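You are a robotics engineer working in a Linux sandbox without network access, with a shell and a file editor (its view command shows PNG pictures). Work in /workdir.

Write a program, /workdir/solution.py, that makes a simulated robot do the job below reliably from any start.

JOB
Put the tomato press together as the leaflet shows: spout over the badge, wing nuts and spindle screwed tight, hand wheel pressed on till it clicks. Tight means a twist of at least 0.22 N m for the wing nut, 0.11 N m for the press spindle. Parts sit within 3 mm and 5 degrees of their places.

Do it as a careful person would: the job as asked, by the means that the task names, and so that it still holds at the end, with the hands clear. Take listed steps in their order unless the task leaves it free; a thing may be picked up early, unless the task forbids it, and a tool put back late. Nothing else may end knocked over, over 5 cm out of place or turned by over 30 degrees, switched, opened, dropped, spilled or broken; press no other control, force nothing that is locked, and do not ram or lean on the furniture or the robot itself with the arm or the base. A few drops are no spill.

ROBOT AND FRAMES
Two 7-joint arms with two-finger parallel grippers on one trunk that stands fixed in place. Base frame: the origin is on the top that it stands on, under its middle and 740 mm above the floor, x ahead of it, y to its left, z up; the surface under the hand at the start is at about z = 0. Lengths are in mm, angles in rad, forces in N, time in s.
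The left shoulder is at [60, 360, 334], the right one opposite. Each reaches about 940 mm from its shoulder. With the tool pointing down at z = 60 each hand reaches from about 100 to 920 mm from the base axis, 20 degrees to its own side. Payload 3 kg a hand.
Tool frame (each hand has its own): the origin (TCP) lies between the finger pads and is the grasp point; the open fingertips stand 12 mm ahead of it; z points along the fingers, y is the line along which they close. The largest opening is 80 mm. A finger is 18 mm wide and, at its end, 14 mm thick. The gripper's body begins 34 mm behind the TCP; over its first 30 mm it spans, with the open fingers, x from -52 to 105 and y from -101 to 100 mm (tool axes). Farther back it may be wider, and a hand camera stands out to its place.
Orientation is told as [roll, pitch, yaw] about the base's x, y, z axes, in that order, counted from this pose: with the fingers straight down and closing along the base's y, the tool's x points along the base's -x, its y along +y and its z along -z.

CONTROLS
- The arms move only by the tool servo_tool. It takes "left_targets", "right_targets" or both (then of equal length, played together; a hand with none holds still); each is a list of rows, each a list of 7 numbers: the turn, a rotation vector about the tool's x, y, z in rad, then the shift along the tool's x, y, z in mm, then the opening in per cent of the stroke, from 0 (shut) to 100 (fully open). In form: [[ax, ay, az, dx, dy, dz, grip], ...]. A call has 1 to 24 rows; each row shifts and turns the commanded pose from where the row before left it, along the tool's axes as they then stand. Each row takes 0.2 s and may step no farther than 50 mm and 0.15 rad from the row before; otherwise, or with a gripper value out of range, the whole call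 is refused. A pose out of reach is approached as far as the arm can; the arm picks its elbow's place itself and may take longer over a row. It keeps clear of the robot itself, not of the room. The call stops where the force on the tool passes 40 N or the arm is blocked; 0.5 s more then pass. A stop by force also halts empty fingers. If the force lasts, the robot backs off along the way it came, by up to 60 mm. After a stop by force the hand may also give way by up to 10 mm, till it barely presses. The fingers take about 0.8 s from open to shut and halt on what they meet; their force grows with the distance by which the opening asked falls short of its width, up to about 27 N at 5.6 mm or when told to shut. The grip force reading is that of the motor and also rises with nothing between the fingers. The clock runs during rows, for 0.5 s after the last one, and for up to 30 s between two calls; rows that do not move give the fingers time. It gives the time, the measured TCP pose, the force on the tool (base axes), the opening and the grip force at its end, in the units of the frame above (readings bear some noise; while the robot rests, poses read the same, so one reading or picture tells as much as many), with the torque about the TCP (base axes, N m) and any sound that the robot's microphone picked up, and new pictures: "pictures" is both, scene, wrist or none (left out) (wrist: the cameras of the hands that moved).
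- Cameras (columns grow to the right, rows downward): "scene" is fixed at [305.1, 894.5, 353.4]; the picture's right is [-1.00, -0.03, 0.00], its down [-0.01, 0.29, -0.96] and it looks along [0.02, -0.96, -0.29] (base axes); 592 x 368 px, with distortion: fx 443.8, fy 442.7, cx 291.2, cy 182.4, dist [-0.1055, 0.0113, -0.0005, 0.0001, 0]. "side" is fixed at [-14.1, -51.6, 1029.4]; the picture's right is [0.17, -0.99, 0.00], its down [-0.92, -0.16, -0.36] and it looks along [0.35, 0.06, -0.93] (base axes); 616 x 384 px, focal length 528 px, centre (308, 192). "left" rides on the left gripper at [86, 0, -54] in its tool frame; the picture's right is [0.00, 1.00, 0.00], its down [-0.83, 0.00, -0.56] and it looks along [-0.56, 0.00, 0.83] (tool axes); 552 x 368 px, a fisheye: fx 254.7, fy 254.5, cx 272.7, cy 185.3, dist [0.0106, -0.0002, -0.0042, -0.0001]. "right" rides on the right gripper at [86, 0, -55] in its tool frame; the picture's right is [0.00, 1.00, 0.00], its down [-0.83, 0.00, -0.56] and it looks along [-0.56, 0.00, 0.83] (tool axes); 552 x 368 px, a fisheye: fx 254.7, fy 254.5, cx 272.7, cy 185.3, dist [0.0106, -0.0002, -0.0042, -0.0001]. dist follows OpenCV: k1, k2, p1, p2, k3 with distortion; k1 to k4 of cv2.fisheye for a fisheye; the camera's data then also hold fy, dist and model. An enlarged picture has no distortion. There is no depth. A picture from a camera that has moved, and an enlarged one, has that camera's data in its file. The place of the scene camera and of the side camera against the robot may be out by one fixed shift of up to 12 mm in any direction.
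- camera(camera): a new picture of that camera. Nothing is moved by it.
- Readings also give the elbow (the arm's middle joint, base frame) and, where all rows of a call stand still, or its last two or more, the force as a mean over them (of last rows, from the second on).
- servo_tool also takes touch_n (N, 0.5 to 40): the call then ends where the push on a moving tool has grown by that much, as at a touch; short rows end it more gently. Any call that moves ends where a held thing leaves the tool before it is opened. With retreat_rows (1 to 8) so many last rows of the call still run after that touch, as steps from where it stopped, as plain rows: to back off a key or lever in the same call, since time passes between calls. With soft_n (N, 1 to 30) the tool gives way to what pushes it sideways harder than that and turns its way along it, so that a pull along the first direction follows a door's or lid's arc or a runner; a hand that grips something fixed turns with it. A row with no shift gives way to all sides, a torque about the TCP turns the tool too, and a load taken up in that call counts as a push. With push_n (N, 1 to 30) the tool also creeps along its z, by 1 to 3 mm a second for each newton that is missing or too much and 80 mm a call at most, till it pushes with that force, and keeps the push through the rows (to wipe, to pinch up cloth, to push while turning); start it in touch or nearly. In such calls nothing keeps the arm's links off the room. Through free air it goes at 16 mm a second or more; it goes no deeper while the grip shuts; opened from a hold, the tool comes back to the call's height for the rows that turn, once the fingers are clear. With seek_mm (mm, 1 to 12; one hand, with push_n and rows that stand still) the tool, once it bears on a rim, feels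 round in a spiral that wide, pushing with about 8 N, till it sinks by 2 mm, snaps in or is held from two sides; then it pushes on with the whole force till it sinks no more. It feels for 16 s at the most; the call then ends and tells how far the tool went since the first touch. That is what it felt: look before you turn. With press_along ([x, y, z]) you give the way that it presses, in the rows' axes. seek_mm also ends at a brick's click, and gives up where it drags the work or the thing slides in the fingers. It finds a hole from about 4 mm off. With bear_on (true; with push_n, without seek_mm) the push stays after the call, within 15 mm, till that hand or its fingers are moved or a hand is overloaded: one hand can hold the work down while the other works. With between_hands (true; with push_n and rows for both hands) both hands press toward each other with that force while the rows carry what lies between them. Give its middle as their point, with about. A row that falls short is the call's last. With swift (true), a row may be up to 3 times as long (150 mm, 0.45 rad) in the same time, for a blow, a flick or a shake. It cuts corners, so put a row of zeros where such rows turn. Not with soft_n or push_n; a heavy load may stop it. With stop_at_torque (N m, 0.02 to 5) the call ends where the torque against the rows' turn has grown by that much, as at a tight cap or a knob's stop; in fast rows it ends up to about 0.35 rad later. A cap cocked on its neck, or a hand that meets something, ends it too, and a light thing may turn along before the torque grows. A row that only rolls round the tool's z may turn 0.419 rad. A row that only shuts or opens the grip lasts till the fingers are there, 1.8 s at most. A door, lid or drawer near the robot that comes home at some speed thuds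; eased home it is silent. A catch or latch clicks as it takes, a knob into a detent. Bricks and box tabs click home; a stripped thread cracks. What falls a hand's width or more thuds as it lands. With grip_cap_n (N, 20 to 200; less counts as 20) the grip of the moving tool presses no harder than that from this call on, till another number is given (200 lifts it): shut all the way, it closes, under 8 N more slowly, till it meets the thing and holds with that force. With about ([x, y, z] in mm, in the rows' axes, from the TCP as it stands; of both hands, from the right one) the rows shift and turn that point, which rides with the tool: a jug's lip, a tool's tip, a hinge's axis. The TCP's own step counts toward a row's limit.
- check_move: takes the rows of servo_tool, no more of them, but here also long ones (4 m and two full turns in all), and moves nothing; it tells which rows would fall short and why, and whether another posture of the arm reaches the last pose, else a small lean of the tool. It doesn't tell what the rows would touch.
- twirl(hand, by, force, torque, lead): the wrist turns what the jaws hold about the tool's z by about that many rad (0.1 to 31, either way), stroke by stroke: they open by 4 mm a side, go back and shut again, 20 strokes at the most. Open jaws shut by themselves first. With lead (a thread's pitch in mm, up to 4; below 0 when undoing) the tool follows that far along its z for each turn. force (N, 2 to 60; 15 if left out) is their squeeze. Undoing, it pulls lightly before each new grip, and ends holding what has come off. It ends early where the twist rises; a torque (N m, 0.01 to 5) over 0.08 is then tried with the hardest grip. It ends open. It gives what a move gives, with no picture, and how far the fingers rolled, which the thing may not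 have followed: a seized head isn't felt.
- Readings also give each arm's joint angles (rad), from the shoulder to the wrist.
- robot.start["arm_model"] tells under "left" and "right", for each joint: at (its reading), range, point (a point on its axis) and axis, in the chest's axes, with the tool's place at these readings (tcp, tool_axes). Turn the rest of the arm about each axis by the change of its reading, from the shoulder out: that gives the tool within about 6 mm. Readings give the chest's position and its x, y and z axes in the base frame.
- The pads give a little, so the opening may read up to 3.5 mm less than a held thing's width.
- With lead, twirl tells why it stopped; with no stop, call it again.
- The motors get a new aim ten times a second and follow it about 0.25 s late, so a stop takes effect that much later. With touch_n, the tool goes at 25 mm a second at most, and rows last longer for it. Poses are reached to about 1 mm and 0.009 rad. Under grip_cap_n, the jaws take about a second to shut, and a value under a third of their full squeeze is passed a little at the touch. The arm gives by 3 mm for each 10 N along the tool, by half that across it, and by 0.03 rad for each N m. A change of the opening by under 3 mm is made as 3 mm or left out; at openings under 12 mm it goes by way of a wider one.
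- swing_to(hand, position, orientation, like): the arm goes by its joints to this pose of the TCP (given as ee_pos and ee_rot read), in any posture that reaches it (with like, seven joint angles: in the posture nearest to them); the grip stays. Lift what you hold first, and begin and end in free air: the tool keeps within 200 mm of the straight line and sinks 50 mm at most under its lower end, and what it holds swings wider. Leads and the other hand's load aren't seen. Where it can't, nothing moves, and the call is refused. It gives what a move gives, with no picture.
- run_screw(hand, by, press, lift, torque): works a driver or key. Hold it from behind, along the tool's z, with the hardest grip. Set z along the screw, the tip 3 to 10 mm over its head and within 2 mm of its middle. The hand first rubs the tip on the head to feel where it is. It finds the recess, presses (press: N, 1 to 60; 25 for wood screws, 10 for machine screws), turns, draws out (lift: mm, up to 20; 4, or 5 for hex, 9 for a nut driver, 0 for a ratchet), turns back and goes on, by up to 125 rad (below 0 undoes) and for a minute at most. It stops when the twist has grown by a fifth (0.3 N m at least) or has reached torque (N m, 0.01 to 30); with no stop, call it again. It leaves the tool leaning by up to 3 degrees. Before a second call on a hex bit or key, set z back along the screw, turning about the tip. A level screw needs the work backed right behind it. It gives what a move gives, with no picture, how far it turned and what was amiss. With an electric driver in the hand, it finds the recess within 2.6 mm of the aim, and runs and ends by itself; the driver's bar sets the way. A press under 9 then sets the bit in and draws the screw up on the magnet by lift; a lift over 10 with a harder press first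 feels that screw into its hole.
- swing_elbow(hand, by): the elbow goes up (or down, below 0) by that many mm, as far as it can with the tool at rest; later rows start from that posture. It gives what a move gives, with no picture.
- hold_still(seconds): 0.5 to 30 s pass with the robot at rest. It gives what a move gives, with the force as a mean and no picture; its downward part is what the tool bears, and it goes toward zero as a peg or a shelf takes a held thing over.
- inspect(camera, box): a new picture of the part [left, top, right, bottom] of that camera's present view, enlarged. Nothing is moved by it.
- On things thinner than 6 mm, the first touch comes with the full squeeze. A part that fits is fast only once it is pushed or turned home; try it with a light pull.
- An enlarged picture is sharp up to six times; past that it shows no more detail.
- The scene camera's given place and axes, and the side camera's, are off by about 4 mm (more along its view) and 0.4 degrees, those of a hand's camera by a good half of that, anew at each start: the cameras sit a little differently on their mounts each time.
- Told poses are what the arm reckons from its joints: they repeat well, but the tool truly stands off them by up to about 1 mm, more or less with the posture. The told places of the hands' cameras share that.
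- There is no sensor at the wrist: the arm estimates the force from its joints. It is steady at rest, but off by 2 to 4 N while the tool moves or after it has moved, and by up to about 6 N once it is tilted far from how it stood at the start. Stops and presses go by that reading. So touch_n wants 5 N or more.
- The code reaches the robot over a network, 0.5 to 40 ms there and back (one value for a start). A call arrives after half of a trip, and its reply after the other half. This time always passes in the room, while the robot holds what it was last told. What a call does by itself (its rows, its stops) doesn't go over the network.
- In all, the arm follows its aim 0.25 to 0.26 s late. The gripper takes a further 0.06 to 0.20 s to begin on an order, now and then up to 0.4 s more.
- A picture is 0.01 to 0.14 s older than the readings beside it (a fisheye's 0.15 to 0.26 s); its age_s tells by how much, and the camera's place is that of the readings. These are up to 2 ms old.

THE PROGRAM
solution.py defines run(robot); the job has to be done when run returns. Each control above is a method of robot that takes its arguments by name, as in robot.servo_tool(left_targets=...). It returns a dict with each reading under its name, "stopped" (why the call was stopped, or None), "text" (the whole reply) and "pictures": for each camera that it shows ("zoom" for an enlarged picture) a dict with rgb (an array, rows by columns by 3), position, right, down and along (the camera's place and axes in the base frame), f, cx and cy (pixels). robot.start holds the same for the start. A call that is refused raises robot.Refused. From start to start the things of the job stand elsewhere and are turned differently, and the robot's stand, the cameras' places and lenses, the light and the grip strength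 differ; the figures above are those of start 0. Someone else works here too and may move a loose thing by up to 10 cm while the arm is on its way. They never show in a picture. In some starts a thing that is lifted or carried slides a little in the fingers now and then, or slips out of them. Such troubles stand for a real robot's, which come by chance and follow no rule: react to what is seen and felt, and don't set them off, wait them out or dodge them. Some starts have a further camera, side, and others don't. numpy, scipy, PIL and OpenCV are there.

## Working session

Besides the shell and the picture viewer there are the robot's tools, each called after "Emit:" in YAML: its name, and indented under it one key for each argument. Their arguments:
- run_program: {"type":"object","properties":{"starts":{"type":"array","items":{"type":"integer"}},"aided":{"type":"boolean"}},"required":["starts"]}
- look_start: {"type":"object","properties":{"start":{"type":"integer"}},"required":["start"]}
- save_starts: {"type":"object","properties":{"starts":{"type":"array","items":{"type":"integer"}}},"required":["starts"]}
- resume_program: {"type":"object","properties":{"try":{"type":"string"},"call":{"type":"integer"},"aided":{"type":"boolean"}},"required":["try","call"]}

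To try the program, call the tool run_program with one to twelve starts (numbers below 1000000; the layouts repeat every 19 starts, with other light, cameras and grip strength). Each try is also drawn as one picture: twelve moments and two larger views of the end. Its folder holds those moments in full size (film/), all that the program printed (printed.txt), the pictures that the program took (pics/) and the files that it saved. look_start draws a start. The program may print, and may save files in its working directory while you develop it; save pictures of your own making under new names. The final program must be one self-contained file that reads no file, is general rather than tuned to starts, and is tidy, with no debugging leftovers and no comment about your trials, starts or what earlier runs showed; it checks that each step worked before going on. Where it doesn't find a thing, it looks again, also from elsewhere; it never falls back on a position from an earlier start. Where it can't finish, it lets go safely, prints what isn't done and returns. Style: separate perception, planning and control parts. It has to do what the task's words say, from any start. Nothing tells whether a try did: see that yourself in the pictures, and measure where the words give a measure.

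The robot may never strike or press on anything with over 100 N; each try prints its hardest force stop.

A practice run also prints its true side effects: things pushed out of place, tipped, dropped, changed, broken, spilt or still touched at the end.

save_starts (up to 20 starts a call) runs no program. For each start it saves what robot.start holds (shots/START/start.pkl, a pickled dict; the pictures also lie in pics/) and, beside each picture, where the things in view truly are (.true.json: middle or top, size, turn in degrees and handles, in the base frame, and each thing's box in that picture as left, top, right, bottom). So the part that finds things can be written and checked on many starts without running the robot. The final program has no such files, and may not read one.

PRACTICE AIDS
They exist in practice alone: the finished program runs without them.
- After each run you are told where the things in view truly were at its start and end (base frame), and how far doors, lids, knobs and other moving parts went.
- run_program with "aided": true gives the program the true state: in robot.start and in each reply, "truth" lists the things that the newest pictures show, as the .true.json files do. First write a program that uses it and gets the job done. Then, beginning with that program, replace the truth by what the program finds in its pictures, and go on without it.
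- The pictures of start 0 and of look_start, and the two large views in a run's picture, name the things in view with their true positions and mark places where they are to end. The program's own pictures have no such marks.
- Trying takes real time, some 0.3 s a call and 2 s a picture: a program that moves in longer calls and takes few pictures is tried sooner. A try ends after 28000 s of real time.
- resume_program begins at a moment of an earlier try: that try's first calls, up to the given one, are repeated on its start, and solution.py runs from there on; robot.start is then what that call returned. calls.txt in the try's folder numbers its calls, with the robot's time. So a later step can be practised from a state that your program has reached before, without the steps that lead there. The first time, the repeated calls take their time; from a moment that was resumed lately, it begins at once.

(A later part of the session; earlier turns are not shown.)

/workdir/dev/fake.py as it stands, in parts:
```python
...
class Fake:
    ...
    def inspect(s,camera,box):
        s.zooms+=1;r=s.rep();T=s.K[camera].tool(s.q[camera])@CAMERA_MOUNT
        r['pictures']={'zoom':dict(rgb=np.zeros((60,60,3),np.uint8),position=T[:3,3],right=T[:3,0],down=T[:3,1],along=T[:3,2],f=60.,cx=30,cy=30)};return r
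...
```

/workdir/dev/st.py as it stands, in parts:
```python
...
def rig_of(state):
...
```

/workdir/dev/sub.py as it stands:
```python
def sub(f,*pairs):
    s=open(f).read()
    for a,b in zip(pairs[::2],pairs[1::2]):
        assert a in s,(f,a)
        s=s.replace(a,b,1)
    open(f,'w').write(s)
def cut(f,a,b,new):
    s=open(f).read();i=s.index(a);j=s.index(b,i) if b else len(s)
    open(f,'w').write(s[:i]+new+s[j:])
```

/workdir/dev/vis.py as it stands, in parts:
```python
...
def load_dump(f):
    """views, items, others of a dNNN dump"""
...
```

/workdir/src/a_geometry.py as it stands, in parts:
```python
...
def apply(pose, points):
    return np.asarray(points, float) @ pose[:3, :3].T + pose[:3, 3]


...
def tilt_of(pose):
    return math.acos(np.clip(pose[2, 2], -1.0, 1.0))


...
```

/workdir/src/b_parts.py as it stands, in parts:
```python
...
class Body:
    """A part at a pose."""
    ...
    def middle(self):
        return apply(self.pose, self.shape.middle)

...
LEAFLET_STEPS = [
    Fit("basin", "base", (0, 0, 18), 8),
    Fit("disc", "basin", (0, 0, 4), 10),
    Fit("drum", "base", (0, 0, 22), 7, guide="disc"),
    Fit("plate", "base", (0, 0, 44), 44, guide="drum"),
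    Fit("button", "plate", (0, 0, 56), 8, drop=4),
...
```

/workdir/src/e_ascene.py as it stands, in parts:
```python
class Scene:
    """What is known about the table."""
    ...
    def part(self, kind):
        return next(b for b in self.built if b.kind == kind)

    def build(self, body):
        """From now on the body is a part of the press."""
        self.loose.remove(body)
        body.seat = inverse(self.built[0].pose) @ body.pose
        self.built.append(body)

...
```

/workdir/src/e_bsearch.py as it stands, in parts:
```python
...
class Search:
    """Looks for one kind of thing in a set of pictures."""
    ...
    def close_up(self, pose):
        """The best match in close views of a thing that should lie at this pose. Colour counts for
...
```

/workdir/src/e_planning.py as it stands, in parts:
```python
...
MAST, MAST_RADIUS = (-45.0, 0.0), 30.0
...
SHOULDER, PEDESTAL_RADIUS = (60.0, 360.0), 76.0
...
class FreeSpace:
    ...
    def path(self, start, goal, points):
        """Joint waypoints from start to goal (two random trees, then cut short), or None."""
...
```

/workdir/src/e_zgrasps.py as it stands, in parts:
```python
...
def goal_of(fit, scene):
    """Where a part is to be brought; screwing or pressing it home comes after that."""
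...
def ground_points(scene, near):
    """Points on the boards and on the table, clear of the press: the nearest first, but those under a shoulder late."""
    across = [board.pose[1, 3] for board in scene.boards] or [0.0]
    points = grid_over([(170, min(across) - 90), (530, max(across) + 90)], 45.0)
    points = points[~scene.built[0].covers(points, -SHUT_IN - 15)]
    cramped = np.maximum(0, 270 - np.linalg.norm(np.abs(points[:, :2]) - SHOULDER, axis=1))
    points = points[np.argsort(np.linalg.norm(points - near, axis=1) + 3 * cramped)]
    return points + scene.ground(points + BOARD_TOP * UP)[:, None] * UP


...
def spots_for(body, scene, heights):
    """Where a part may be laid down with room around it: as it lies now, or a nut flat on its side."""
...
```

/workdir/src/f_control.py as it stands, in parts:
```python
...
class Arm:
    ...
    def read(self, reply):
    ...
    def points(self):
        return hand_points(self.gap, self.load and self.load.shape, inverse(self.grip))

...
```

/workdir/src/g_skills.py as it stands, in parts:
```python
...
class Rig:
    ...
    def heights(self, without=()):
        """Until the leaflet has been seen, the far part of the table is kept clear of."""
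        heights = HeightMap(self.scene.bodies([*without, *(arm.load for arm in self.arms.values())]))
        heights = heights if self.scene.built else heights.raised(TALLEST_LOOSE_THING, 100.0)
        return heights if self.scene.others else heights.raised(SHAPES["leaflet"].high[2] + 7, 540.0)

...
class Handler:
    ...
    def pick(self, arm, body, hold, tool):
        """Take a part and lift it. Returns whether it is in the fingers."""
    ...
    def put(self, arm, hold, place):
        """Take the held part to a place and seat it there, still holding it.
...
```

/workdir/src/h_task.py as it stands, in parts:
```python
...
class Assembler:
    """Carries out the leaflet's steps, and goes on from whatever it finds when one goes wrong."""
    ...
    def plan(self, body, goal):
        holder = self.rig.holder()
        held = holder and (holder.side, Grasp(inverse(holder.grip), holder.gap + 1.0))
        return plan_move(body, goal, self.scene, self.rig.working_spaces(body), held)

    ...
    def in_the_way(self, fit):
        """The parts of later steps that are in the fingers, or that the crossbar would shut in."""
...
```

```bash
cd /workdir && cat dev/p6.py dev/par.sh dev/st.py dev/log.py dev/l.sh dev/t.sh build.py
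```

```text
exec(open('/workdir/dev/st.py').read())
def plan_from(state,kinds=None):
    r,rig=rig_of(state);sc=rig.scene;out=[];T0=time.time()
    for fit in LEAFLET_STEPS[len(sc.built)-1:]:
        B=[b for b in sc.loose if b.kind==fit.kind]
        if not B: out.append(fit.kind+' MISSING');break
        body=B[0];goal=goal_of(fit,sc);txt=fit.kind+'(%d,%d t%d r%d):'%(*body.middle[:2],np.degrees(tilt_of(body.pose)),np.degrees(np.arcsin(body.pose[2,0])))
        if kinds and fit.kind not in kinds: body.pose=moved(goal.poses[0],-fit.stand_off*UP);sc.build(body);continue
        for rep in range(4):
            t=time.time();m=plan_move(body,goal,sc,rig.working_spaces(body))
            if m is None: txt+=' NONE(%.0fs)'%(time.time()-t);body.pose=goal.poses[0];break
            pt=lambda h:np.degrees(np.arccos(-h.tool[2,2]*.99999))
            txt+=' %s%d%s w%.0f p%.0f/%.0f c%.1f'%(m.side[0],lean(m.pick.grasp),'' if any(m.pick.grasp is g for g in GRASPS[fit.kind]) else 'i',m.pick.grasp.width,pt(m.pick),pt(m.put),m.cost)+('' if m.place is goal else '>(%d,%d t%d)'%(*m.put.part[:2,3],np.degrees(tilt_of(m.put.part))))+('(%.0fs)'%(time.time()-t) if time.time()-t>8 else '')
            body.pose=m.put.part@m.place.righting
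            if m.place is goal: break
        if fit.stand_off:
            body.pose=moved(body.pose,-fit.stand_off*UP);sp=rig.working_spaces(body)
            for G in [None]+[WING_FORK]*(fit.kind=='nut'):
                h=MovePlanner(body,sp,G).hold_from_above();txt+=' +%s%.1f'%(h[0][0],h[1].cost) if h else ' +NONE'
        out.append(txt);sc.build(body)
    print(state,'%.0fs'%(time.time()-T0),'\n   '+'\n   '.join(out),flush=True)
if __name__=='__main__':
    kinds=[a for a in sys.argv[1:] if '/' not in a]
    for a in sys.argv[1:]:
        if '/' in a: plan_from(a,kinds)
#!/bin/bash
# par.sh script "args1" "args2"
export OMP_NUM_THREADS=1 OPENBLAS_NUM_THREADS=1
timeout 560 python3 $1 $2 > /tmp/o1 2>&1 & timeout 560 python3 $1 $3 >/tmp/o2 2>&1; wait; cat /tmp/o1 /tmp/o2 | sed 's/np.float64//g'
exec(open('/workdir/dev/vis.py').read());exec(open('/workdir/dev/log.py').read());exec(open('/workdir/dev/fake.py').read())
def note(*a): pass
def show(*a): pass
def rig_of(state):
    if state.startswith('found/'):
        n=int(state[6:]);B,walls=pickle.load(open(f'/workdir/dev/found{n}.pkl','rb'));sc=Scene();sc.walls=walls
        for k,p in B:
            b=Body(k,p);(sc.built if k=='base' else sc.others if k=='leaflet' else sc.boards if 'board' in k else sc.loose).append(b)
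        for b in sc.boards+sc.built: b.pose[2,3]=0
        for b in sc.loose: sc.set_down(b)
        r=Fake(n%19);rig=Rig(r,sc)
        for s,a in rig.arms.items(): r.q[s]=parking_for(a.model,rig.scene).copy()
        for a in rig.arms.values(): a.read(r.rep())
        return r,rig
    f=glob.glob('/workdir/runs/'+state)[0];n=int(f.split('start')[1].split('/')[0])%19
    r=Fake(n);rig=Rig(r,Scene());load_state(rig,pickle.load(open(f,'rb')))
    for s,a in rig.arms.items(): r.q[s]=parking_for(a.model,rig.scene).copy()
    for a in rig.arms.values(): a.read(r.rep())
    return r,rig
def put_arm(r,rig,side,q,gap=35):
    r.q[side]=np.array(q,float);r.gap[side]=gap;rig.arms[side].opening=gap;rig.arms[side].read(r.rep());return rig.arms[side]
def lean(g): return int(round(np.degrees(np.arccos(np.clip(-g.pose[2,2],-1,1)))))


import pickle as _pk, time as _tm, os as _os
np.set_printoptions(suppress=True,linewidth=220,precision=2,floatmode='fixed')
_L=dict(f=None,n=0,calls=0,t=0,robot=None)
def note(*a):
    if _L['f'] is None: _L['f']=open('log.txt','w')
    print('[%d]'%_L['calls'],*[('%.3f'%x if isinstance(x,float) else x) for x in a],file=_L['f'],flush=True)
def show(views,items,others=()):
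    names={id(v):k for k,v in SHAPES.items()};names[id(FINGER)]='finger';nm=lambda L:[(names[id(s)],p) for s,p in L]
    _pk.dump(([(int(v.rgb.sum()),v.pose,v.focal,v.centre,nm(v.blockers),v.wood) for v in views],nm(items),nm(others)),open('d%03d_%d_%s.pkl'%(_L['n']+1,_L['calls'],names[id(items[0][0])]),'wb'))
    for v in views:
        im=v.rgb[:,:,::-1].astype(np.float32);g=200/max(np.percentile(im,97),1)
        im=np.clip(255*(im*g/255)**0.75,0,255).astype(np.uint8).copy()
        for sh,pose in items:
            p,t=visible_edges(sh,pose,v,others)
            for u in v.project(apply(pose,p)): cv2.circle(im,(int(round(u[0]*16)),int(round(u[1]*16))),14,(0,255,0),-1,cv2.LINE_AA,4)
        _L['n']+=1;cv2.imwrite('s%03d_%d.jpg'%(_L['n'],_L['calls']),im)
class Counted:
    def __init__(s,r,first=0): s.r=r;s.start=r.start;s.Refused=r.Refused;_L['calls']=first;s.last=r.start
    def fill(s):
        s.start=dict(s.start);s.start['pictures']={k:s.r.camera(camera=k)['pictures'][k] for k in SIDES};_L['calls']+=2;return s
    def __getattr__(s,k):
        f=getattr(s.r,k)
        def g(**kw):
            _L['calls']+=1
            r=f(**kw)
            if 'left_ee_pos' in r: s.last=r
            st=[l for l in r.get('text','').split('\n') if l.startswith('stops so far') or 'sound' in l.lower() or 'heard' in l.lower()]
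            if st and st!=_L.get('st'): note('  REPLY',st)
            if st: _L['st']=st
            for t in r.get('truth',[]):
                key=(t['name'],*t['centre'],t['yaw'] if t['name'].split()[-1] in('base','basin','nut','crossbar','spindle') else 0,t.get('tilt'))
                if key not in _L.setdefault('seen',set()):
                    if _L['calls']>60: note('    TRUTH',*key)
                    _L['seen'].add(key)
            if _L.get('g') is None: _L['g']=open('moves.txt','w')
            side=kw.get('hand') or kw.get('camera') or ('left' if 'left_targets' in kw else 'right' if 'right_targets' in kw else None)
            if side in SIDES and k!='inspect' and side+'_ee_pos' in r: print(_L['calls'],k[:5],side[0],len(kw.get(side+'_targets',())),*[np.array(r[side+'_'+x]) for x in ('ee_pos','ee_rot','joint angles','ft_force')],r[side+'_finger_gap'],{a:b for a,b in kw.items() if a[-2:] in('_n','mm') or a=='stop_at_torque'} or '',(r['stopped'] or '')[:70],[l for l in r['text'].split('\n') if 'sound' in l.lower() or 'heard' in l.lower()] or '',file=_L['g'],flush=True)
            return r
        return g
def tell(robot,kinds=None):
    r=robot.camera(camera='side')
    for t in r.get('truth',[]):
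        if kinds is None or any(k in t['name'] for k in kinds): note('  TRUTH',t['name'],t['centre'],t['yaw'],t['tilt'],t.get('foot_top_z'))
def save_state(tag,rig,extra=None):
    sc=rig.scene;f=lambda L:[(b.kind,b.pose,b.seat) for b in L]
    _pk.dump(dict(calls=_L['calls'],loose=f(sc.loose),built=f(sc.built),boards=f(sc.boards),others=f(sc.others),walls=sc.walls,extra=extra,
        arms={s:dict(mount_error=a.mount_error,wood=a.wood,opening=a.opening,grip=a.grip,first_grip=a.first_grip,load_width=a.load_width,load=sc.loose.index(a.load) if a.load else None) for s,a in rig.arms.items()}),open('state_%04d_%s.pkl'%(_L['calls'],tag),'wb'))
def load_state(rig,S):
    sc=rig.scene
    def f(L):
        out=[Body(k,p) for k,p,_ in L]
        for b,x in zip(out,L): b.seat=x[2]
        return out
    sc.loose,sc.built,sc.boards,sc.others,sc.walls=f(S['loose']),f(S['built']),f(S['boards']),f(S['others']),S['walls']
    b=sc.built[0]
    if np.abs(b.pose[:3,:3]@b.pose[:3,:3].T-np.eye(3)).max()>1e-5:
        b.pose=shift(*b.pose[:3,3])@rot_z(yaw_of(b.pose))
        for x,f in zip(sc.built[1:],LEAFLET_STEPS):
            if f.kind=='nut': x.seat=shift(*f.seat)@rot_z(yaw_of(x.seat))
            x.seat=shift(*x.seat[:3,3])@rot_z(yaw_of(x.seat));x.pose=b.pose@x.seat
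    for s,a in rig.arms.items():
        for k,v in S['arms'][s].items(): setattr(a,k,v)
        a.load=None if a.load is None else sc.loose[a.load]
#!/bin/bash
# l.sh run [from call] : compact log
cat /workdir/runs/$1*/log.txt | sed 's/np.float64//g;s/array//g;s/  */ /g;s/\[ /[/g;s/stopped in row \([0-9]*\) ([a-z]* hand): the force on the tool changed /touch\1/' | awk -v f=${2:-0} -F'[][]' '$2>=f' | grep -vE "^\[[0-9]+\] (survey|edge|leaflet|drying board|peg board|mount) " | cut -c1-${W:-170}
#!/bin/bash
# t.sh run_start [from] [to]: main events
W=${W:-190} /workdir/dev/l.sh $1 ${2:-0} | awk -v t=${3:-99999} -F'[][]' '$2<=t' | grep -E "=====|TROUBLE|refused|replan|REPLY|swing off|twirl|tighten|push|pull" | sed 's/\.00\b//g;s/\.000\b//g;s/\(\.[0-9][0-9]\)[0-9]*/\1/g'
"""build.py [final | extra files]: concatenates src/*.py into solution.py; 'final' strips the dev lines"""
import sys,glob,re
src=''.join(open(f).read() for f in sorted(glob.glob('src/*.py')))
if sys.argv[1:]==['final']:
    src=''.join(l for l in src.splitlines(True) if not re.match(r'\s*(note|show)\(',l) and '# DEV' not in l)
else:
    src+=''.join(open(f).read() for f in ['dev/log.py']+sys.argv[1:])
compile(src,'solution.py','exec');open('solution.py','w').write(src)
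```

```bash
cd /workdir && dev/par.sh dev/p6.py "found/36 found/21" "037_start38/state_0*basin* found/35" 2>&1 | cut -c1-200
```

```text
found/36 17s 
   basin(453,458 t0 r0): l0 w10 p0/0 c1.2
   disc(257,464 t0 r0): l45 w24 p45/45 c3.1
   drum(415,304 t0 r0): l0 w3 p0/0 c0.3
   plate(270,309 t0 r0): r15 w24 p15/15 c1.3
   button(251,-245 t0 r0): l0 w24 p0/0 c1.5
   sleeve(359,-107 t0 r0): r0 w20 p0/0 c1.6
   sleeve(365,-53 t0 r0): r0 w20 p0/0 c1.2
   crossbar(423,-160 t0 r0): r0 w32 p0/0 c2.3
   washer(277,-37 t0 r0): l15 w22 p15/15 c2.2
   washer(271,-86 t0 r0): l0 w22 p0/0 c1.3
   nut(292,-163 t93 r1): r64i w41 p30/51 c6.4>(305,-149 t12) r0 w42 p0/0 c1.8 +r0.4 +r4.3
   nut(352,-15 t84 r0): NONE(4s) +r3.1 +l0.3
   spindle(370,-146 t90 r0): l91i w65 p15/0 c2.2>(305,-182 t90) l75 w24 p16/75 c2.9>(352,-164 t0) l0 w24 p0/0 c1.1 +r0.3
   wheel(308,-246 t0 r0): l0 w56 p0/0 c1.4 +r0.3
found/21 23s 
   basin(428,303 t0 r0): l0 w10 p0/0 c0.6
   disc(255,337 t0 r0): l30 w24 p30/30 c5.7>(350,335 t0) r0 w24 p0/0 c2.1
   drum(447,152 t9 r-4): l0 w3 p9/0 c0.2
   plate(267,216 t0 r0): r0 w24 p0/0 c1.3
   button(271,-322 t0 r0): l0 w24 p0/0 c1.6
   sleeve(361,-150 t0 r0): l0 w20 p0/0 c1.4
   sleeve(361,-205 t0 r0): r0 w20 p0/0 c2.8
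   crossbar(420,-226 t0 r0): r0 w32 p0/0 c0.7
   washer(271,-195 t0 r0): l0 w22 p0/0 c1.6
   washer(269,-144 t0 r0): l0 w22 p0/0 c2.1
   nut(217,-310 t91 r-1): r47i w41 p45/22 c9.6>(304,-249 t25) l0 w42 p0/0 c1.5 +l0.3 +r2.4
   nut(346,-298 t92 r17): r92i w11 p15/32 c3.4>(294,-249 t90) r60i w41 p30/47 c7.4>(305,-249 t12) l0 w42 p0/0 c1.9 +l1.0 +r1.6
   spindle(436,-382 t89 r0): r75 w24 p15/75 c2.2>(359,-261 t0) l0 w24 p0/0 c1.2 +l0.3
   wheel(367,-394 t42 r-7): r0 w56 p42/0 c1.7 +l0.3
037_start38/state_0*basin* 39s 
   basin(402,363 t0 r0): l0 w10 p0/0 c1.0
   disc(257,368 t0 r0): l30 w24 p30/30 c5.6>(350,335 t0) r0 w24 p0/0 c1.7
   drum(396,153 t0 r0): l0 w3 p0/0 c0.1
   plate(270,213 t0 r0): r0 w24 p0/0 c0.7
   button(262,-240 t0 r0): l0 w24 p0/0 c1.0
   sleeve(361,-204 t0 r0): r0 w20 p0/0 c2.5
   sleeve(361,-149 t0 r0): l0 w20 p0/0 c1.4
   crossbar(431,-249 t0 r0): r0 w32 p0/0 c0.3
   washer(270,-194 t0 r0): l0 w22 p0/0 c1.7
   washer(270,-144 t0 r0): l0 w22 p0/0 c1.4
   nut(227,-294 t88 r2): l103i w41 p15/13 c4.2>(294,-249 t90)(14s) r60i w41 p30/47 c7.5>(305,-249 t12) l0 w42 p0/0 c1.2 +l0.3 +r2.1
   nut(210,-335 t94 r-10): r90i w11 p45/55 c4.4>(294,-249 t90) r60i w41 p30/47 c7.5>(305,-249 t12) l0 w42 p0/0 c1.2 +l0.3 +l3.6
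   spindle(319,-170 t89 r-9): l105i w12 p16/16 c4.7>(305,-282 t89) r60i w24 p30/60 c2.4>(360,-261 t0) l0 w24 p0/0 c1.4 +r0.4
   wheel(366,-374 t0 r0): r0 w56 p0/0 c1.9 +r0.2
found/35 29s 
   basin(475,411 t0 r0): l0 w10 p0/0 c1.2
   disc(257,415 t0 r0): r45 w24 p45/45 c5.5
   drum(423,199 t0 r0): r0 w3 p0/0 c0.8
   plate(271,260 t0 r0): r0 w24 p0/0 c1.1
   button(211,-138 t27 r2): r0 w24 p27/0 c2.0
   sleeve(361,-154 t0 r0): l0 w20 p0/0 c1.6
   sleeve(360,-100 t0 r0): r50 w20 p50/50 c2.8
   crossbar(468,-297 t20 r-1): r10i w28 p11/10 c3.5
   washer(270,-144 t0 r0): l0 w22 p0/0 c1.6
   washer(270,-94 t0 r0): r0 w22 p0/0 c2.1
   nut(224,-58 t130 r-1): r120i w41 p10/30 c5.5>(405,-19 t90)(11s) r75i w41 p15/50 c8.7>(305,-109 t25) l0 w42 p0/0 c0.8 +l0.4 +r2.8
   nut(237,-214 t86 r0): r41i w41 p45/29 c7.4>(305,-244 t12) r0 w42 p0/0 c2.8 +r0.8 +r4.5
   spindle(293,-192 t88 r-8): l75 w24 p13/75 c3.4>(360,-211 t0) l0 w24 p0/0 c1.8 +r0.8
   wheel(346,-312 t0 r0): l0 w56 p0/0 c2.4 +r0.5
```

```bash
cd /workdir && cat src/e_ascene.py src/e_bsearch.py
```

```text
class Scene:
    """What is known about the table."""

    def __init__(self):
        self.loose, self.built, self.boards, self.others = [], [], [], []
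        self.walls = (690.0, -530.0)

    def bodies(self, without=()):
        return [b for b in self.loose + self.built + self.boards + self.others if b not in without]

    def blockers(self, without=()):
        return [(b.shape, b.pose) for b in self.loose + self.built if b not in without]

    def part(self, kind):
        return next(b for b in self.built if b.kind == kind)

    def build(self, body):
        """From now on the body is a part of the press."""
        self.loose.remove(body)
        body.seat = inverse(self.built[0].pose) @ body.pose
        self.built.append(body)

    def press_shape(self):
        return joined((body.shape, body.seat) for body in self.built)

    def shift_press(self, change):
        for body in self.built:
            body.pose = change @ body.pose

    def flats(self):
        """The level tops on which things may lie: (body, height of its top)."""
        tops = {"base": BASE_TOP, "crossbar": 16.0, "drying board": BOARD_TOP, "peg board": BOARD_TOP}
        return [(b, b.pose[2, 3] + tops[b.kind]) for b in self.boards + self.built if b.kind in tops]

    def ground(self, points, inset=0.0):
        """The height of the top that lies under each point."""
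        heights = np.zeros(len(points))
        for body, top in self.flats():
            heights[body.covers(points, inset) & (points[:, 2] > top - 20)] = top
        for peg in self.pegs(WASHER_PEGS):
            heights[np.linalg.norm(points[:, :2] - peg[:2, 3], axis=1) < 7 - inset / 2] = WASHER_PEG_TOP
        return heights

    def clearance(self, body):
        """How far a body is above what it lies on."""
        points = body.surface(3.0)
        return (points[:, 2] - self.ground(points, 2.5)).min()

    def set_down(self, body):
        """Take out a small error in the height at which a loose body was seen."""
        clearance = self.clearance(body)
        if abs(clearance) < 6:
            body.pose = moved(body.pose, -clearance * UP)

    def resting_places(self, places):
        """Those of the places at which a thing could lie, each at the height of what it would lie on."""
        keep = (places[:, 0] < self.walls[0]) & (places[:, 1] > self.walls[1])
        places = places[keep]
        found = [places + self.ground(places + 20 * UP)[:, None] * UP]
        found += [places[body.covers(places)] + top * UP for body, top in self.flats() if top > 50]
        for peg in self.pegs(WASHER_PEGS):
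            found.append(places[np.linalg.norm(places[:, :2] - peg[:2, 3], axis=1) < 12] + WASHER_PEG_TOP * UP)
        return np.concatenate(found)

    def pegs(self, frames):
        return [board.pose @ frame for board in self.boards if board.kind == "peg board" for frame in frames]


# ======================================================================================
# Perception II: finding things on the table
# ======================================================================================

class Look(NamedTuple):
    """How a kind of thing appears: its colour, and how it may lie (tilts about its x axis, in degrees)."""

    tint: str
    tilts: tuple = (0,)
    round: bool = True
    mark: Shape = None      # a small piece of it that tells how it is turned
    turns: int = 1          # in how many ways it looks the same apart from that


LOOKS = {
    "leaflet": Look("grey", round=False),
    "drying board": Look("grey", round=False),
    "peg board": Look("grey", round=False, mark=Shape(SPINDLE_TUBE), turns=2),
    "base": Look("red", round=False, mark=Shape(BADGE), turns=2),
    "crossbar": Look("red", (0, 13, 26, 90), round=False),
    "basin": Look("grey", mark=Shape(SPOUT), turns=120),
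    "drum": Look("grey", (0, 90)),
    "plate": Look("red", (0, 122)),
    "disc": Look("grey"),
    "wheel": Look("grey", (0, 22, 43, 180)),
    "sleeve": Look("grey", (0, 90)),
    "washer": Look("grey"),
    "spindle": Look("grey", (90, 78)),
    "button": Look("brass", (0, 30, 90, 180)),
    "nut": Look("brass", (0, 85, 125, 180), round=False),
}
SURE, PLAUSIBLE = 0.56, 0.36    # likenesses
TABLE_AREA = np.array([[90.0, -620.0], [680.0, 660.0]])


def grid_over(area, step):
    axes = [np.arange(low, high, step) for low, high in zip(*area)]
    return np.stack(np.meshgrid(*axes, [0.0], indexing="ij"), -1).reshape(-1, 3)


def wood_chroma(views):
    """The colour of the table top, which fills most of these pictures."""
    ground = grid_over([(100, -480), (520, 560)], 10.0)
    chroma = np.concatenate([look_up(view.chroma, view.project(ground[view.shows(ground)])) for view in views])
    return np.median(chroma[chroma[:, 0] > np.percentile(chroma[:, 0], 45)], axis=0)


def facing_points(shape, pose, view, others):
    """Points of the shape's surface that the view shows, apart from those on its outline."""
    points = apply(pose, shape.surface(round(float(min(shape.reach / 7, 3 * np.ptp([shape.low, shape.high], axis=0).min())), 1)))
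    points = points[view.shows(points)]
    points = points[hidden_by(shape, pose, points + 30 * unit(points - view.eye), view.eye)]
    for blocker in [*view.blockers, *others]:
        points = points[~hidden_by(*blocker, points, view.eye)]
    return points


def tint_share(tint, shape, pose, views, others=()):
    values = [view.tint(tint, facing_points(shape, pose, view, others)) for view in views]
    return np.concatenate(values + [[0.0]]).mean()


def turned_by_mark(body, views, others, farthest):
    """The body's pose, turned about its axis so that its mark (spout, badge or tube) is where it shows."""
    look = LOOKS[body.kind]

    def merit(pose):
        blockers = [(body.shape, pose), *others]
        if body.kind == "base":
            return tint_share("grey", look.mark, pose, views, blockers)
        return (confirmed_edges(look.mark, pose, views, blockers, 2.0 if look.turns == 2 else 1.0) - 0.3).sum()

    angles = sorted(wrap(circle_of(look.turns)), key=abs)
    return max((body.pose @ rot_z(a) for a in angles if abs(a) <= farthest), key=merit)


def lying_poses(kind, tilt):
    """The poses in which a thing lies on the ground with this tilt, its middle over the origin."""
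    shape = SHAPES[kind]
    pose = rot_x(math.radians(tilt)) @ shift(*-shape.middle)
    pose = moved(pose, -apply(pose, shape.surface(6.0))[:, 2].min() * UP)
    return [pose] if LOOKS[kind].round and tilt % 180 == 0 else [rot_z(yaw) @ pose for yaw in circle_of(32)]


def likely_places(kind, views, places):
    """Those of the places around which the pictures have the colour of this kind of thing."""
    size = np.sort(SHAPES[kind].high - SHAPES[kind].low)
    around = [(0, 0, 0)] + [(math.cos(a), math.sin(a), 0) for a in circle_of(6)]
    points = places[:, None] + (0.3 if size[1] > 80 else 0.2) * size[1] * np.array(around) + min(size[0] / 2, 12) * UP
    total, count = np.zeros(len(places)), np.zeros(len(places))
    for view in views:
        shown = view.shows(points[:, 0], 8)
        total[shown] += view.tint(LOOKS[kind].tint, points[shown]).mean(1)
        count[shown] += 1
    return places[(count > 1) & (total > (0.3 if size[1] < 80 else 0.45) * count)]


@functools.lru_cache(maxsize=None)
def outline_from(kind, direction, distance):
    """A few points, and their tangents, of the edges that are seen from a place in the thing's frame."""
    shape = SHAPES[kind]
    eye = shape.middle + distance * unit(direction)
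    points, tangents = shape.edges(eye, shape.reach / 6)
    seen = np.flatnonzero(~hidden_by(shape, np.eye(4), points, eye))
    seen = seen[::len(seen) // 90 + 1]
    return points[seen], tangents[seen]


def outline_scores(kind, pose, places, view, maps, scale):
    """How well a thing's edges, shifted to each place, meet those of the picture: (sums, counts)."""
    middle = places.mean(0)
    sight = apply(inverse(pose), view.eye - middle) - SHAPES[kind].middle
    points, tangents = outline_from(kind, tuple(np.round(4 * unit(sight))), 450.0)
    points, tangents = apply(pose, points), tangents @ pose[:3, :3].T
    direction = view.project(middle + points + 0.2 * tangents) - view.project(middle + points)
    layers = np.round(np.arctan2(direction[:, 1], direction[:, 0]) / (math.pi / 8)).astype(np.int32) % 8
    offsets, points = ((p @ view.pose[:3, :3]).T.astype(np.float32) for p in (places - view.eye, points))
    x, y, z = offsets[:, :, None] + points[:, None]
    zoom = np.float32(view.focal * scale) / np.maximum(z, 1)
    columns, rows = ((v * zoom + np.float32(c * scale + 0.5)).astype(np.int32) for v, c in zip((x, y), view.centre))
    inside = (columns > 0) & (rows > 0) & (columns < maps.shape[2]) & (rows < maps.shape[1])
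    values = maps.take((layers * maps.shape[1] + rows) * maps.shape[2] + columns, mode="clip")
    return (values * inside).sum(1), inside.sum(1) + 0.15 * len(layers)


def peaks_of(scores, places, apart):
    first = np.argmax(scores)
    far = np.flatnonzero(np.linalg.norm(places - places[first], axis=1) > apart)
    return [first, far[np.argmax(scores[far])]] if len(far) else [first]


class Match(NamedTuple):
    body: Body
    likeness: float     # 0 to 1: the share of its edges and colour that the pictures confirm
    merit: float        # for comparing it with other readings of the same pictures


class Search:
    """Looks for one kind of thing in a set of pictures."""

    def __init__(self, kind, views, scene, area=TABLE_AREA, carried=(), without=()):
        """carried: bodies that stand on the thing; without: bodies of the scene to leave out of account."""
        self.kind, self.shape, self.views, self.scene, self.area = kind, SHAPES[kind], views, scene, area
        self.tolerance = float(np.clip(self.shape.reach / 11, 1.5, 12.0))
        self.known = scene.bodies(without)
        self.blockers, self.maps = scene.blockers(without), {}
        self.carried = [(body.shape, body.seat) for body in carried]
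        self.least_colour = 0.2

    def tiles(self):
        """The places that are worth trying, in groups that are seen from much the same direction."""
        places = grid_over(self.area, 1.4 * self.tolerance)
        if self.kind in GRASPS:
            places = self.scene.resting_places(places)
        for body in self.scene.others:
            places = places[~body.covers(places)]
        places = likely_places(self.kind, self.views, places)
        cells = places // max(120.0, 2 * self.shape.reach)
        tiles = np.unique(cells, axis=0, return_inverse=True)[1].ravel()
        return [places[tiles == k] for k in np.unique(tiles)]

    def rough_poses(self, tilt, count, near=()):
        """The likeliest poses with this tilt, anywhere or near the given points."""
        found = []
        for tile in self.tiles:
            if len(near):
                tile = tile[np.linalg.norm(tile[:, None, :2] - np.array(near)[:, :2], axis=-1).min(1) < 25]
            seeing = [view for view in self.views if view.shows(tile).sum() > 0.05 * len(tile)]
            for view in set(seeing) - set(self.maps):
                self.maps[view] = view.edge_maps(self.tolerance / view.pixel_size(tile[0]))
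            for pose in lying_poses(self.kind, tilt) if seeing else ():
                sums, counts = sum(np.array(outline_scores(self.kind, pose, tile, v, *self.maps[v])) for v in seeing)
                found += [(sums[k] / counts[k], moved(pose, tile[k])) for k in peaks_of(sums / counts, tile, self.shape.reach)]
        kept = []
        for _, pose in sorted(found, key=lambda item: -item[0]):
            rivals = [p for p in kept if np.linalg.norm(apply(p - pose, self.shape.middle)) < self.shape.reach]
            if len(kept) < count and len(rivals) < 2 and all(np.abs(p - pose)[:3, :3].max() > 0.6 for p in rivals):
                kept.append(pose)
        return kept

    def surroundings(self, pose):
        middle = apply(pose, self.shape.middle)
        return ([view for view in self.views if view.shows(middle, -0.6 * self.shape.reach / view.pixel_size(middle))],
                [b for b in self.blockers if np.linalg.norm(apply(b[1], b[0].middle) - middle) < 250]
                + [(shape, pose @ seat) for shape, seat in self.carried])

    def refined(self, pose, widest=None, level=None):
        """The best match near this pose. A thing that starts out level stays so."""
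        views, others = self.surroundings(pose)
        level = abs(pose[2, 2]) > 0.99999 if level is None else level
        doubt = (1e-4, 1e-4, 0.3, 20, 20, 1.5) if level else (0.25, 0.25, 0.3, 6, 6, 3)
        spreads = [s for s in (8.0, 4.0, 2.0) if s < (widest or 1.4 * self.tolerance)] + [1.0, 0.5]
        body = Body(self.kind, fit_pose(self.shape, pose, views, spreads, doubt, others))
        edges = confirmed_edges(self.shape, body.pose, views, others)
        colour = min(1.0, self.least_colour + tint_share(LOOKS[self.kind].tint, self.shape, body.pose, views, others) / 0.8)
        likeness = colour * edges.sum() / (len(edges) + 8)
        points = body.surface(6.0)
        clearance = abs((points[:, 2] - self.scene.ground(points)).min())
        merit = likeness + 0.1 * math.log(1 + len(edges) / max(len(views), 1)) + 0.04 * level
        return Match(body, likeness, merit - (0 if level else 0.025 * np.clip(clearance - 1.5, 0, 4)))

    def polished(self, match, turn_doubt=math.pi):
        """The match, or a better one right beside it."""
        body = match.body
        if LOOKS[self.kind].mark:
            match = self.refined(turned_by_mark(body, *self.surroundings(body.pose), turn_doubt), 1.5)
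        starts = [moved(match.body.pose, 3 * np.array([math.cos(a), math.sin(a), 0])) for a in circle_of(4)]
        if self.kind == "nut":
            starts += [match.body.pose @ rot_z(roll) for roll in (-0.28, 0.28)]
        matches = [match] + [self.refined(pose, 1.5) for pose in starts]
        if self.kind in GRASPS:
            matches.append(self.refined(match.body.pose, 2.5, level=False))
        return max(matches, key=lambda m: m.merit)

    def distinct(self, matches):
        kept = []
        for match in sorted(matches, key=lambda m: -m.merit):
            if not any(overlap(match.body, other) for other in self.known + [m.body for m in kept]):
                kept.append(match)
        return kept

    def best(self, count, hints=()):
        """Up to so many bodies. If the hints are borne out, no other pose is tried."""
        matches = [self.refined(pose) for pose in hints]
        if sum(m.likeness > SURE for m in self.distinct(matches)) >= count:
            return [m.body for m in self.distinct(matches)[:count]]
        for tilt in LOOKS[self.kind].tilts:
            sure = [m.body.middle for m in self.distinct(matches) if m.likeness > SURE]
            poses = self.rough_poses(tilt, 2 * count + 1) if len(sure) < count else self.rough_poses(tilt, 2 * count, sure)
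            matches += [self.refined(pose) for pose in poses]
        matches = self.distinct(matches)
        matches[:count] = [self.polished(m) for m in matches[:count]]
        note(self.kind, [(round(m.likeness, 2), m.body.middle.round(), round(math.degrees(tilt_of(m.body.pose)))) for m in matches[:count + 1]])
        return [m.body for m in matches[:count] if m.likeness > PLAUSIBLE]

    def mark_shows(self, match):
        mark, pose = LOOKS[self.kind].mark, match.body.pose
        return not mark or edge_support(mark, pose, self.views, [(self.shape, pose), *self.blockers], 0.7) > 0.5

    def close_up(self, pose):
        """The best match in close views of a thing that should lie at this pose. Colour counts for
        little here, as polished parts mirror what is around them."""
        self.least_colour = 0.7
        match = self.polished(max((self.refined(pose, widest) for widest in (1.5, 5.0)), key=lambda m: m.merit), 0.25)
        if match.likeness < 0.7 or not self.mark_shows(match):
            poses = [pose for tilt in LOOKS[self.kind].tilts for pose in self.rough_poses(tilt, 3)]
            match = self.polished(max([match] + [self.refined(pose) for pose in poses], key=lambda m: m.merit))
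        return match if self.mark_shows(match) else match._replace(likeness=0.0)


def overlap(body, other):
    """Whether two bodies claim the same place."""
    apart = np.linalg.norm(body.middle - other.middle)
    if "board" in body.kind:
        return other.shape.reach > 160 and other.covers(body.surface(12.0)).mean() > 0.1
    if body.kind == other.kind:
        return apart < 0.8 * np.sort(body.shape.high - body.shape.low)[1]
    return "board" not in other.kind and apart < body.shape.reach + other.shape.reach and \
        other.shape.contains(apply(inverse(other.pose), body.surface(6.0)), 1.0).mean() > 0.15


def table_edge(views, axis, distances, span):
    """Where the wood ends along a base axis: that of the distances at which it gives way to grey."""
    steps = []
    for view in views:
        points = np.zeros((len(distances), len(span), 3))
        points[..., axis], points[..., 1 - axis] = distances[:, None], span
        grey = np.where(view.shows(points), look_up(view.chroma, view.project(points))[..., 0], np.nan)
        steps.append(grey[:-6] - grey[6:])
    steps = np.concatenate(steps, 1)
    seen = np.isfinite(steps).sum(1)
    drop = np.clip(np.nan_to_num(steps), -0.2, 0.2).sum(1) / (seen + 20)
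    note("edge", axis, distances[3 + np.argmax(drop)], drop.max())
    return distances[3 + np.argmax(drop)] if drop.max() > 0.03 else None


def usual_poses(kind, scene):
    """Where parts of this kind are kept when they are on their pegs."""
    pegs = {"sleeve": (SLEEVE_PEGS, BOARD_TOP), "washer": (WASHER_PEGS, WASHER_PEG_TOP)}
    frames, height = pegs.get(kind, ((), 0))
    return [moved(peg, height * UP) for peg in scene.pegs(frames)]


def read_walls(scene, views):
    front = table_edge(views, 0, np.arange(620, 1000, 2.0), np.arange(-500, 600, 10.0))
    side = table_edge(views, 1, np.arange(-470, -900, -2.0), np.arange(100, 680, 10.0))
    scene.walls = (front - 3 if front else scene.walls[0], side + 3 if side else scene.walls[1])


def read_table(scene, views, wide_views, held=None):
    """Bring the scene up to date from pictures of the whole table. Returns whether they show the press."""
    before, scene.loose = [body for body in scene.loose if body is not held], []
    present = [body.kind for body in scene.built + [held] if body]
    if not scene.others:
        scene.others = Search("leaflet", views + wide_views, scene).best(1)
    boards, scene.boards = scene.boards, []
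    for kind in ("drying board", "peg board"):
        known = [board for board in boards if board.kind == kind]
        scene.boards += Search(kind, views, scene).best(1, [board.pose for board in known]) or known
    press, scene.built = scene.built, []
    found = Search("base", views, scene, carried=press[1:]).best(1, [base.pose for base in press[:1]])
    for body in scene.boards + found:
        body.pose = moved(body.pose, -body.pose[2, 3] * UP)
    scene.built = press or found
    if found:
        scene.shift_press(found[0].pose @ inverse(scene.built[0].pose))
    for kind in LOOKS:
        count = sum(fit.kind == kind for fit in LEAFLET_STEPS) - present.count(kind)
        if kind in GRASPS and count:
            hints = [body.pose for body in before if body.kind == kind] + usual_poses(kind, scene)
            scene.loose += Search(kind, views, scene).best(count, hints)
    for body in scene.loose:
        scene.set_down(body)
    scene.loose += [held] if held else []
    return bool(found)
```

```bash
cd /workdir && cat > dev/p7.py <<'E'
exec(open('/workdir/dev/st.py').read())
r,rig=rig_of('found/36');sc=rig.scene
for fit in LEAFLET_STEPS[:7]:
    body=[b for b in sc.loose if b.kind==fit.kind][0];body.pose=goal_of(fit,sc).poses[0];sc.build(body)
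A=Assembler.__new__(Assembler);A.scene=sc;A.rig=rig
fit=LEAFLET_STEPS[7]
print(fit.kind,[(b.kind,b.middle) for b in A.in_the_way(fit)], sc.built[0].middle)
for b in A.in_the_way(fit):
    t=time.time();m=A.plan(b,None);print(m and (m.side,m.cost,m.put.part[:3,3],np.degrees(tilt_of(m.put.part)),m.pick.grasp.width),time.time()-t)
E
python3 dev/p7.py; cat > dev/v9.py <<'E'
exec(open('/workdir/dev/vis.py').read())
import inspect
print(inspect.getsource(load_dump) if 0 else open('/workdir/dev/vis.py').read()[-1500:])
E
python3 dev/v9.py
```

```text
crossbar [('nut', array([352.20, -15.66,   9.02]))] [328.01 111.11  78.50]
('left', np.float64(6.006065295727527), array([159.60,  75.14,   7.97]), np.float64(90.0), np.float32(41.203316)) 0.6528387069702148
=cv2.cvtColor((np.clip(acc/acc.max(),0,1)**1.5*255).astype(np.uint8),cv2.COLOR_GRAY2BGR)
    from scipy.ndimage import maximum_filter
    pk=np.argwhere((acc==maximum_filter(acc,int(1.2/s)*2+1))&(acc>.4*acc.max()))
    return im,[(round(float(rs[j]),1),round(float(zs[i]),1),round(float(acc[i,j]/len(views)),2)) for i,j in pk]
def plane(v,frame,x0,x1,y0,y1,s,grid=5):
    xs=np.arange(x0,x1,s);ys=np.arange(y1,y0,-s);P=np.stack(np.broadcast_arrays(xs[None],ys[:,None],0.),-1)
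    im=look_up(v.rgb,v.project(apply(frame,P)))[:,:,::-1].astype(np.float32);im=np.clip(255*(im/np.percentile(im,98))**.7,0,255).astype(np.uint8).copy()
    for x in np.arange(np.ceil(x0/grid)*grid,x1,grid):
        k=int(round((x-x0)/s));im[::4,k:k+1]=(255,255,0);cv2.putText(im,'%g'%x,(k+1,10),0,.33,(255,0,0))
    for y in np.arange(np.ceil(y0/grid)*grid,y1,grid):
        k=int(round((y1-y)/s));im[k:k+1,::4]=(255,255,0);cv2.putText(im,'%g'%y,(0,k-1),0,.33,(255,0,0))
    return im
def note(*a): pass
def show(*a): pass
_IDX={}
def load_dump(f):
    """views, items, others of a dNNN dump"""
    import os
    d=os.path.dirname(f)
    if d not in _IDX:
        _IDX[d]={}
        for p in glob.glob(d+'/pics/*zoom*.png'): _IDX[d][int(cv2.imread(p).sum())]=p
    V,I,O=pickle.load(open(f,'rb'));S=dict(SHAPES,finger=FINGER);g=lambda L:[(S[n],p) for n,p in L];views=[]
    for s,pose,fo,c,b,w in V:
        v=View(cv2.imread(_IDX[d][s])[:,:,::-1].copy(),pose,fo,c,g(b));v.wood=w;views.append(v)
    return views,g(I),g(O)
```

```bash
cd /workdir && cat >> dev/p7.py <<'E'
    b.pose=m.put.part
    print([p.poses[0][:2,3].round() for p in spots_for(b,sc,rig.heights([b]))][::4])
for fit in LEAFLET_STEPS[7:10]:
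    body=[b for b in sc.loose if b.kind==fit.kind][0];body.pose=goal_of(fit,sc).poses[0];sc.build(body)
for fit in LEAFLET_STEPS[10:12]:
    goal=goal_of(fit,sc)
    for rep in range(3):
        m=A.plan(b,goal);print(m and (m.side,m.cost,m.put.part[:3,3],np.degrees(tilt_of(m.put.part)),m.pick.grasp.width))
        if not m or m.place is goal: break
        b.pose=m.put.part@m.place.righting
    break
E
python3 dev/p7.py
cat > dev/v10.py <<'E'
exec(open('/workdir/dev/st.py').read())
for f in sys.argv[1:]:
    f=glob.glob('runs/'+f+'*')[0]
    views,items,others=load_dump(f)
    sc=Scene();S=sorted(glob.glob(os.path.dirname(f)+'/state_*'))[0]
    r,rig=rig_of(S[5:]);sc=rig.scene;sc.loose=[]
    pose=items[0][1];b=Body('nut',pose)
    area=b.middle[:2]+np.array([[-1],[1]])*25
    t=time.time();s=Search('nut',views,sc,area);s.blockers=others;m=s.close_up(pose)
    d=lambda p:(np.degrees(tilt_of(p)).round(1),np.degrees(np.arcsin(p[2,0])).round(1),apply(p,b.shape.middle).round(1))
    print(f,d(pose),'->',d(m.body.pose),round(m.likeness,2),'%.1fs'%(time.time()-t))
E
sed -i '1a import os' dev/v10.py; python3 dev/v10.py 034_start23/d091 034_start23/d110 034_start23/d112 037_start39/d090 037_start39/d092 037_start39/d124 037_start43/d097 2>&1 | sed 's/np.float64//g;s/array//g'
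```

```text
crossbar [('nut', array([352.20, -15.66,   9.02]))] [328.01 111.11  78.50]
('left', np.float64(6.006065295727527), array([159.60,  75.14,   7.97]), np.float64(90.0), np.float32(41.203316)) 0.8445625305175781
[array([160.00,  30.00]), array([160.00,  30.00]), array([160.00, 120.00]), array([160.00, 120.00]), array([160.00, -60.00]), array([160.00, -60.00]), array([340.00, 300.00]), array([340.00, 300.00]), array([430.00, 300.00]), array([430.00, 300.00]), array([ 475.00, -240.00]), array([340.00, 390.00]), array([340.00, 390.00])]
('right', np.float64(1.5634824222878616), array([ 450.40, -104.86,   15.97]), np.float64(90.0), np.float32(41.199997))
('right', np.float64(7.3127959738248265), array([ 440.72, -105.06,   11.36]), np.float64(25.210142985756228), np.float32(41.199997))
('right', np.float64(0.4942739990313121), array([329.77, 193.10, 154.60]), np.float64(0.0), 41.5)
runs/034_start23/d091_697_nut.pkl ((90.7), (15.2), ([ 311.10, -248.20,   14.50])) -> ((90.7), (15.2), ([ 311.10, -248.20,   14.50])) 0.84 0.5s
runs/034_start23/d110_888_nut.pkl ((88.7), (-15.8), ([ 229.10, -171.90,   14.50])) -> ((88.7), (-15.8), ([ 229.10, -171.90,   14.50])) 0.77 0.5s
runs/034_start23/d112_939_nut.pkl ((120.2), (0.2), ([ 239.00, -155.30,   13.50])) -> ((120.2), (0.2), ([ 239.00, -155.30,   13.50])) 0.83 0.6s
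runs/037_start39/d090_699_nut.pkl ((90.0), (-16.0), ([ 231.60, -165.50,   15.40])) -> ((90.0), (-16.0), ([ 231.60, -165.50,   15.40])) 0.73 0.5s
runs/037_start39/d092_709_nut.pkl ((89.9), (-16.3), ([ 231.70, -165.40,   15.90])) -> ((89.9), (-16.3), ([ 231.70, -165.40,   15.90])) 0.73 0.6s
runs/037_start39/d124_1199_nut.pkl ((91.4), (16.6), ([394.60, -19.30,   7.40])) -> ((91.4), (16.6), ([394.60, -19.30,   7.40])) 0.73 0.7s
runs/037_start43/d097_724_nut.pkl ((89.1), (16.2), ([ 252.50, -253.50,   14.90])) -> ((89.1), (16.1), ([ 252.50, -253.50,   14.90])) 0.78 0.5s
```

```bash
cd /workdir && python3 - <<'E'
exec(open('dev/sub.py').read())
sub('src/e_zgrasps.py','''the nearest first, but those under a shoulder late."""''','''the nearest first, but those by the robot late."""''',
'''    cramped = np.maximum(0, 270 - np.linalg.norm(np.abs(points[:, :2]) - SHOULDER, axis=1))
''','''    cramped = sum(np.maximum(0, 270 - np.linalg.norm(np.abs(points[:, :2]) - by, axis=1)) for by in (SHOULDER, MAST))
''')
E
python3 dev/p7.py | cut -c1-200; python3 build.py
```

```text
crossbar [('nut', array([352.20, -15.66,   9.02]))] [328.01 111.11  78.50]
('right', np.float64(6.266827599003297), array([ 474.60, -239.86,    7.97]), np.float64(90.0), np.float32(41.203316)) 0.6681697368621826
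[array([ 475.00, -240.00]), array([ 160.00, -105.00]), array([ 160.00, -105.00]), array([160.00, -15.00]), array([160.00, -15.00]), array([160.00, 120.00]), array([160.00, 120.00]), array([340.00, 300
('right', np.float64(5.766033529622241), array([ 484.91, -239.70,    1.72]), np.float64(12.605071492878105), np.float32(41.200012))
('right', np.float64(1.0860563128433498), array([329.77, 193.10, 154.60]), np.float64(0.0), 41.5)
```

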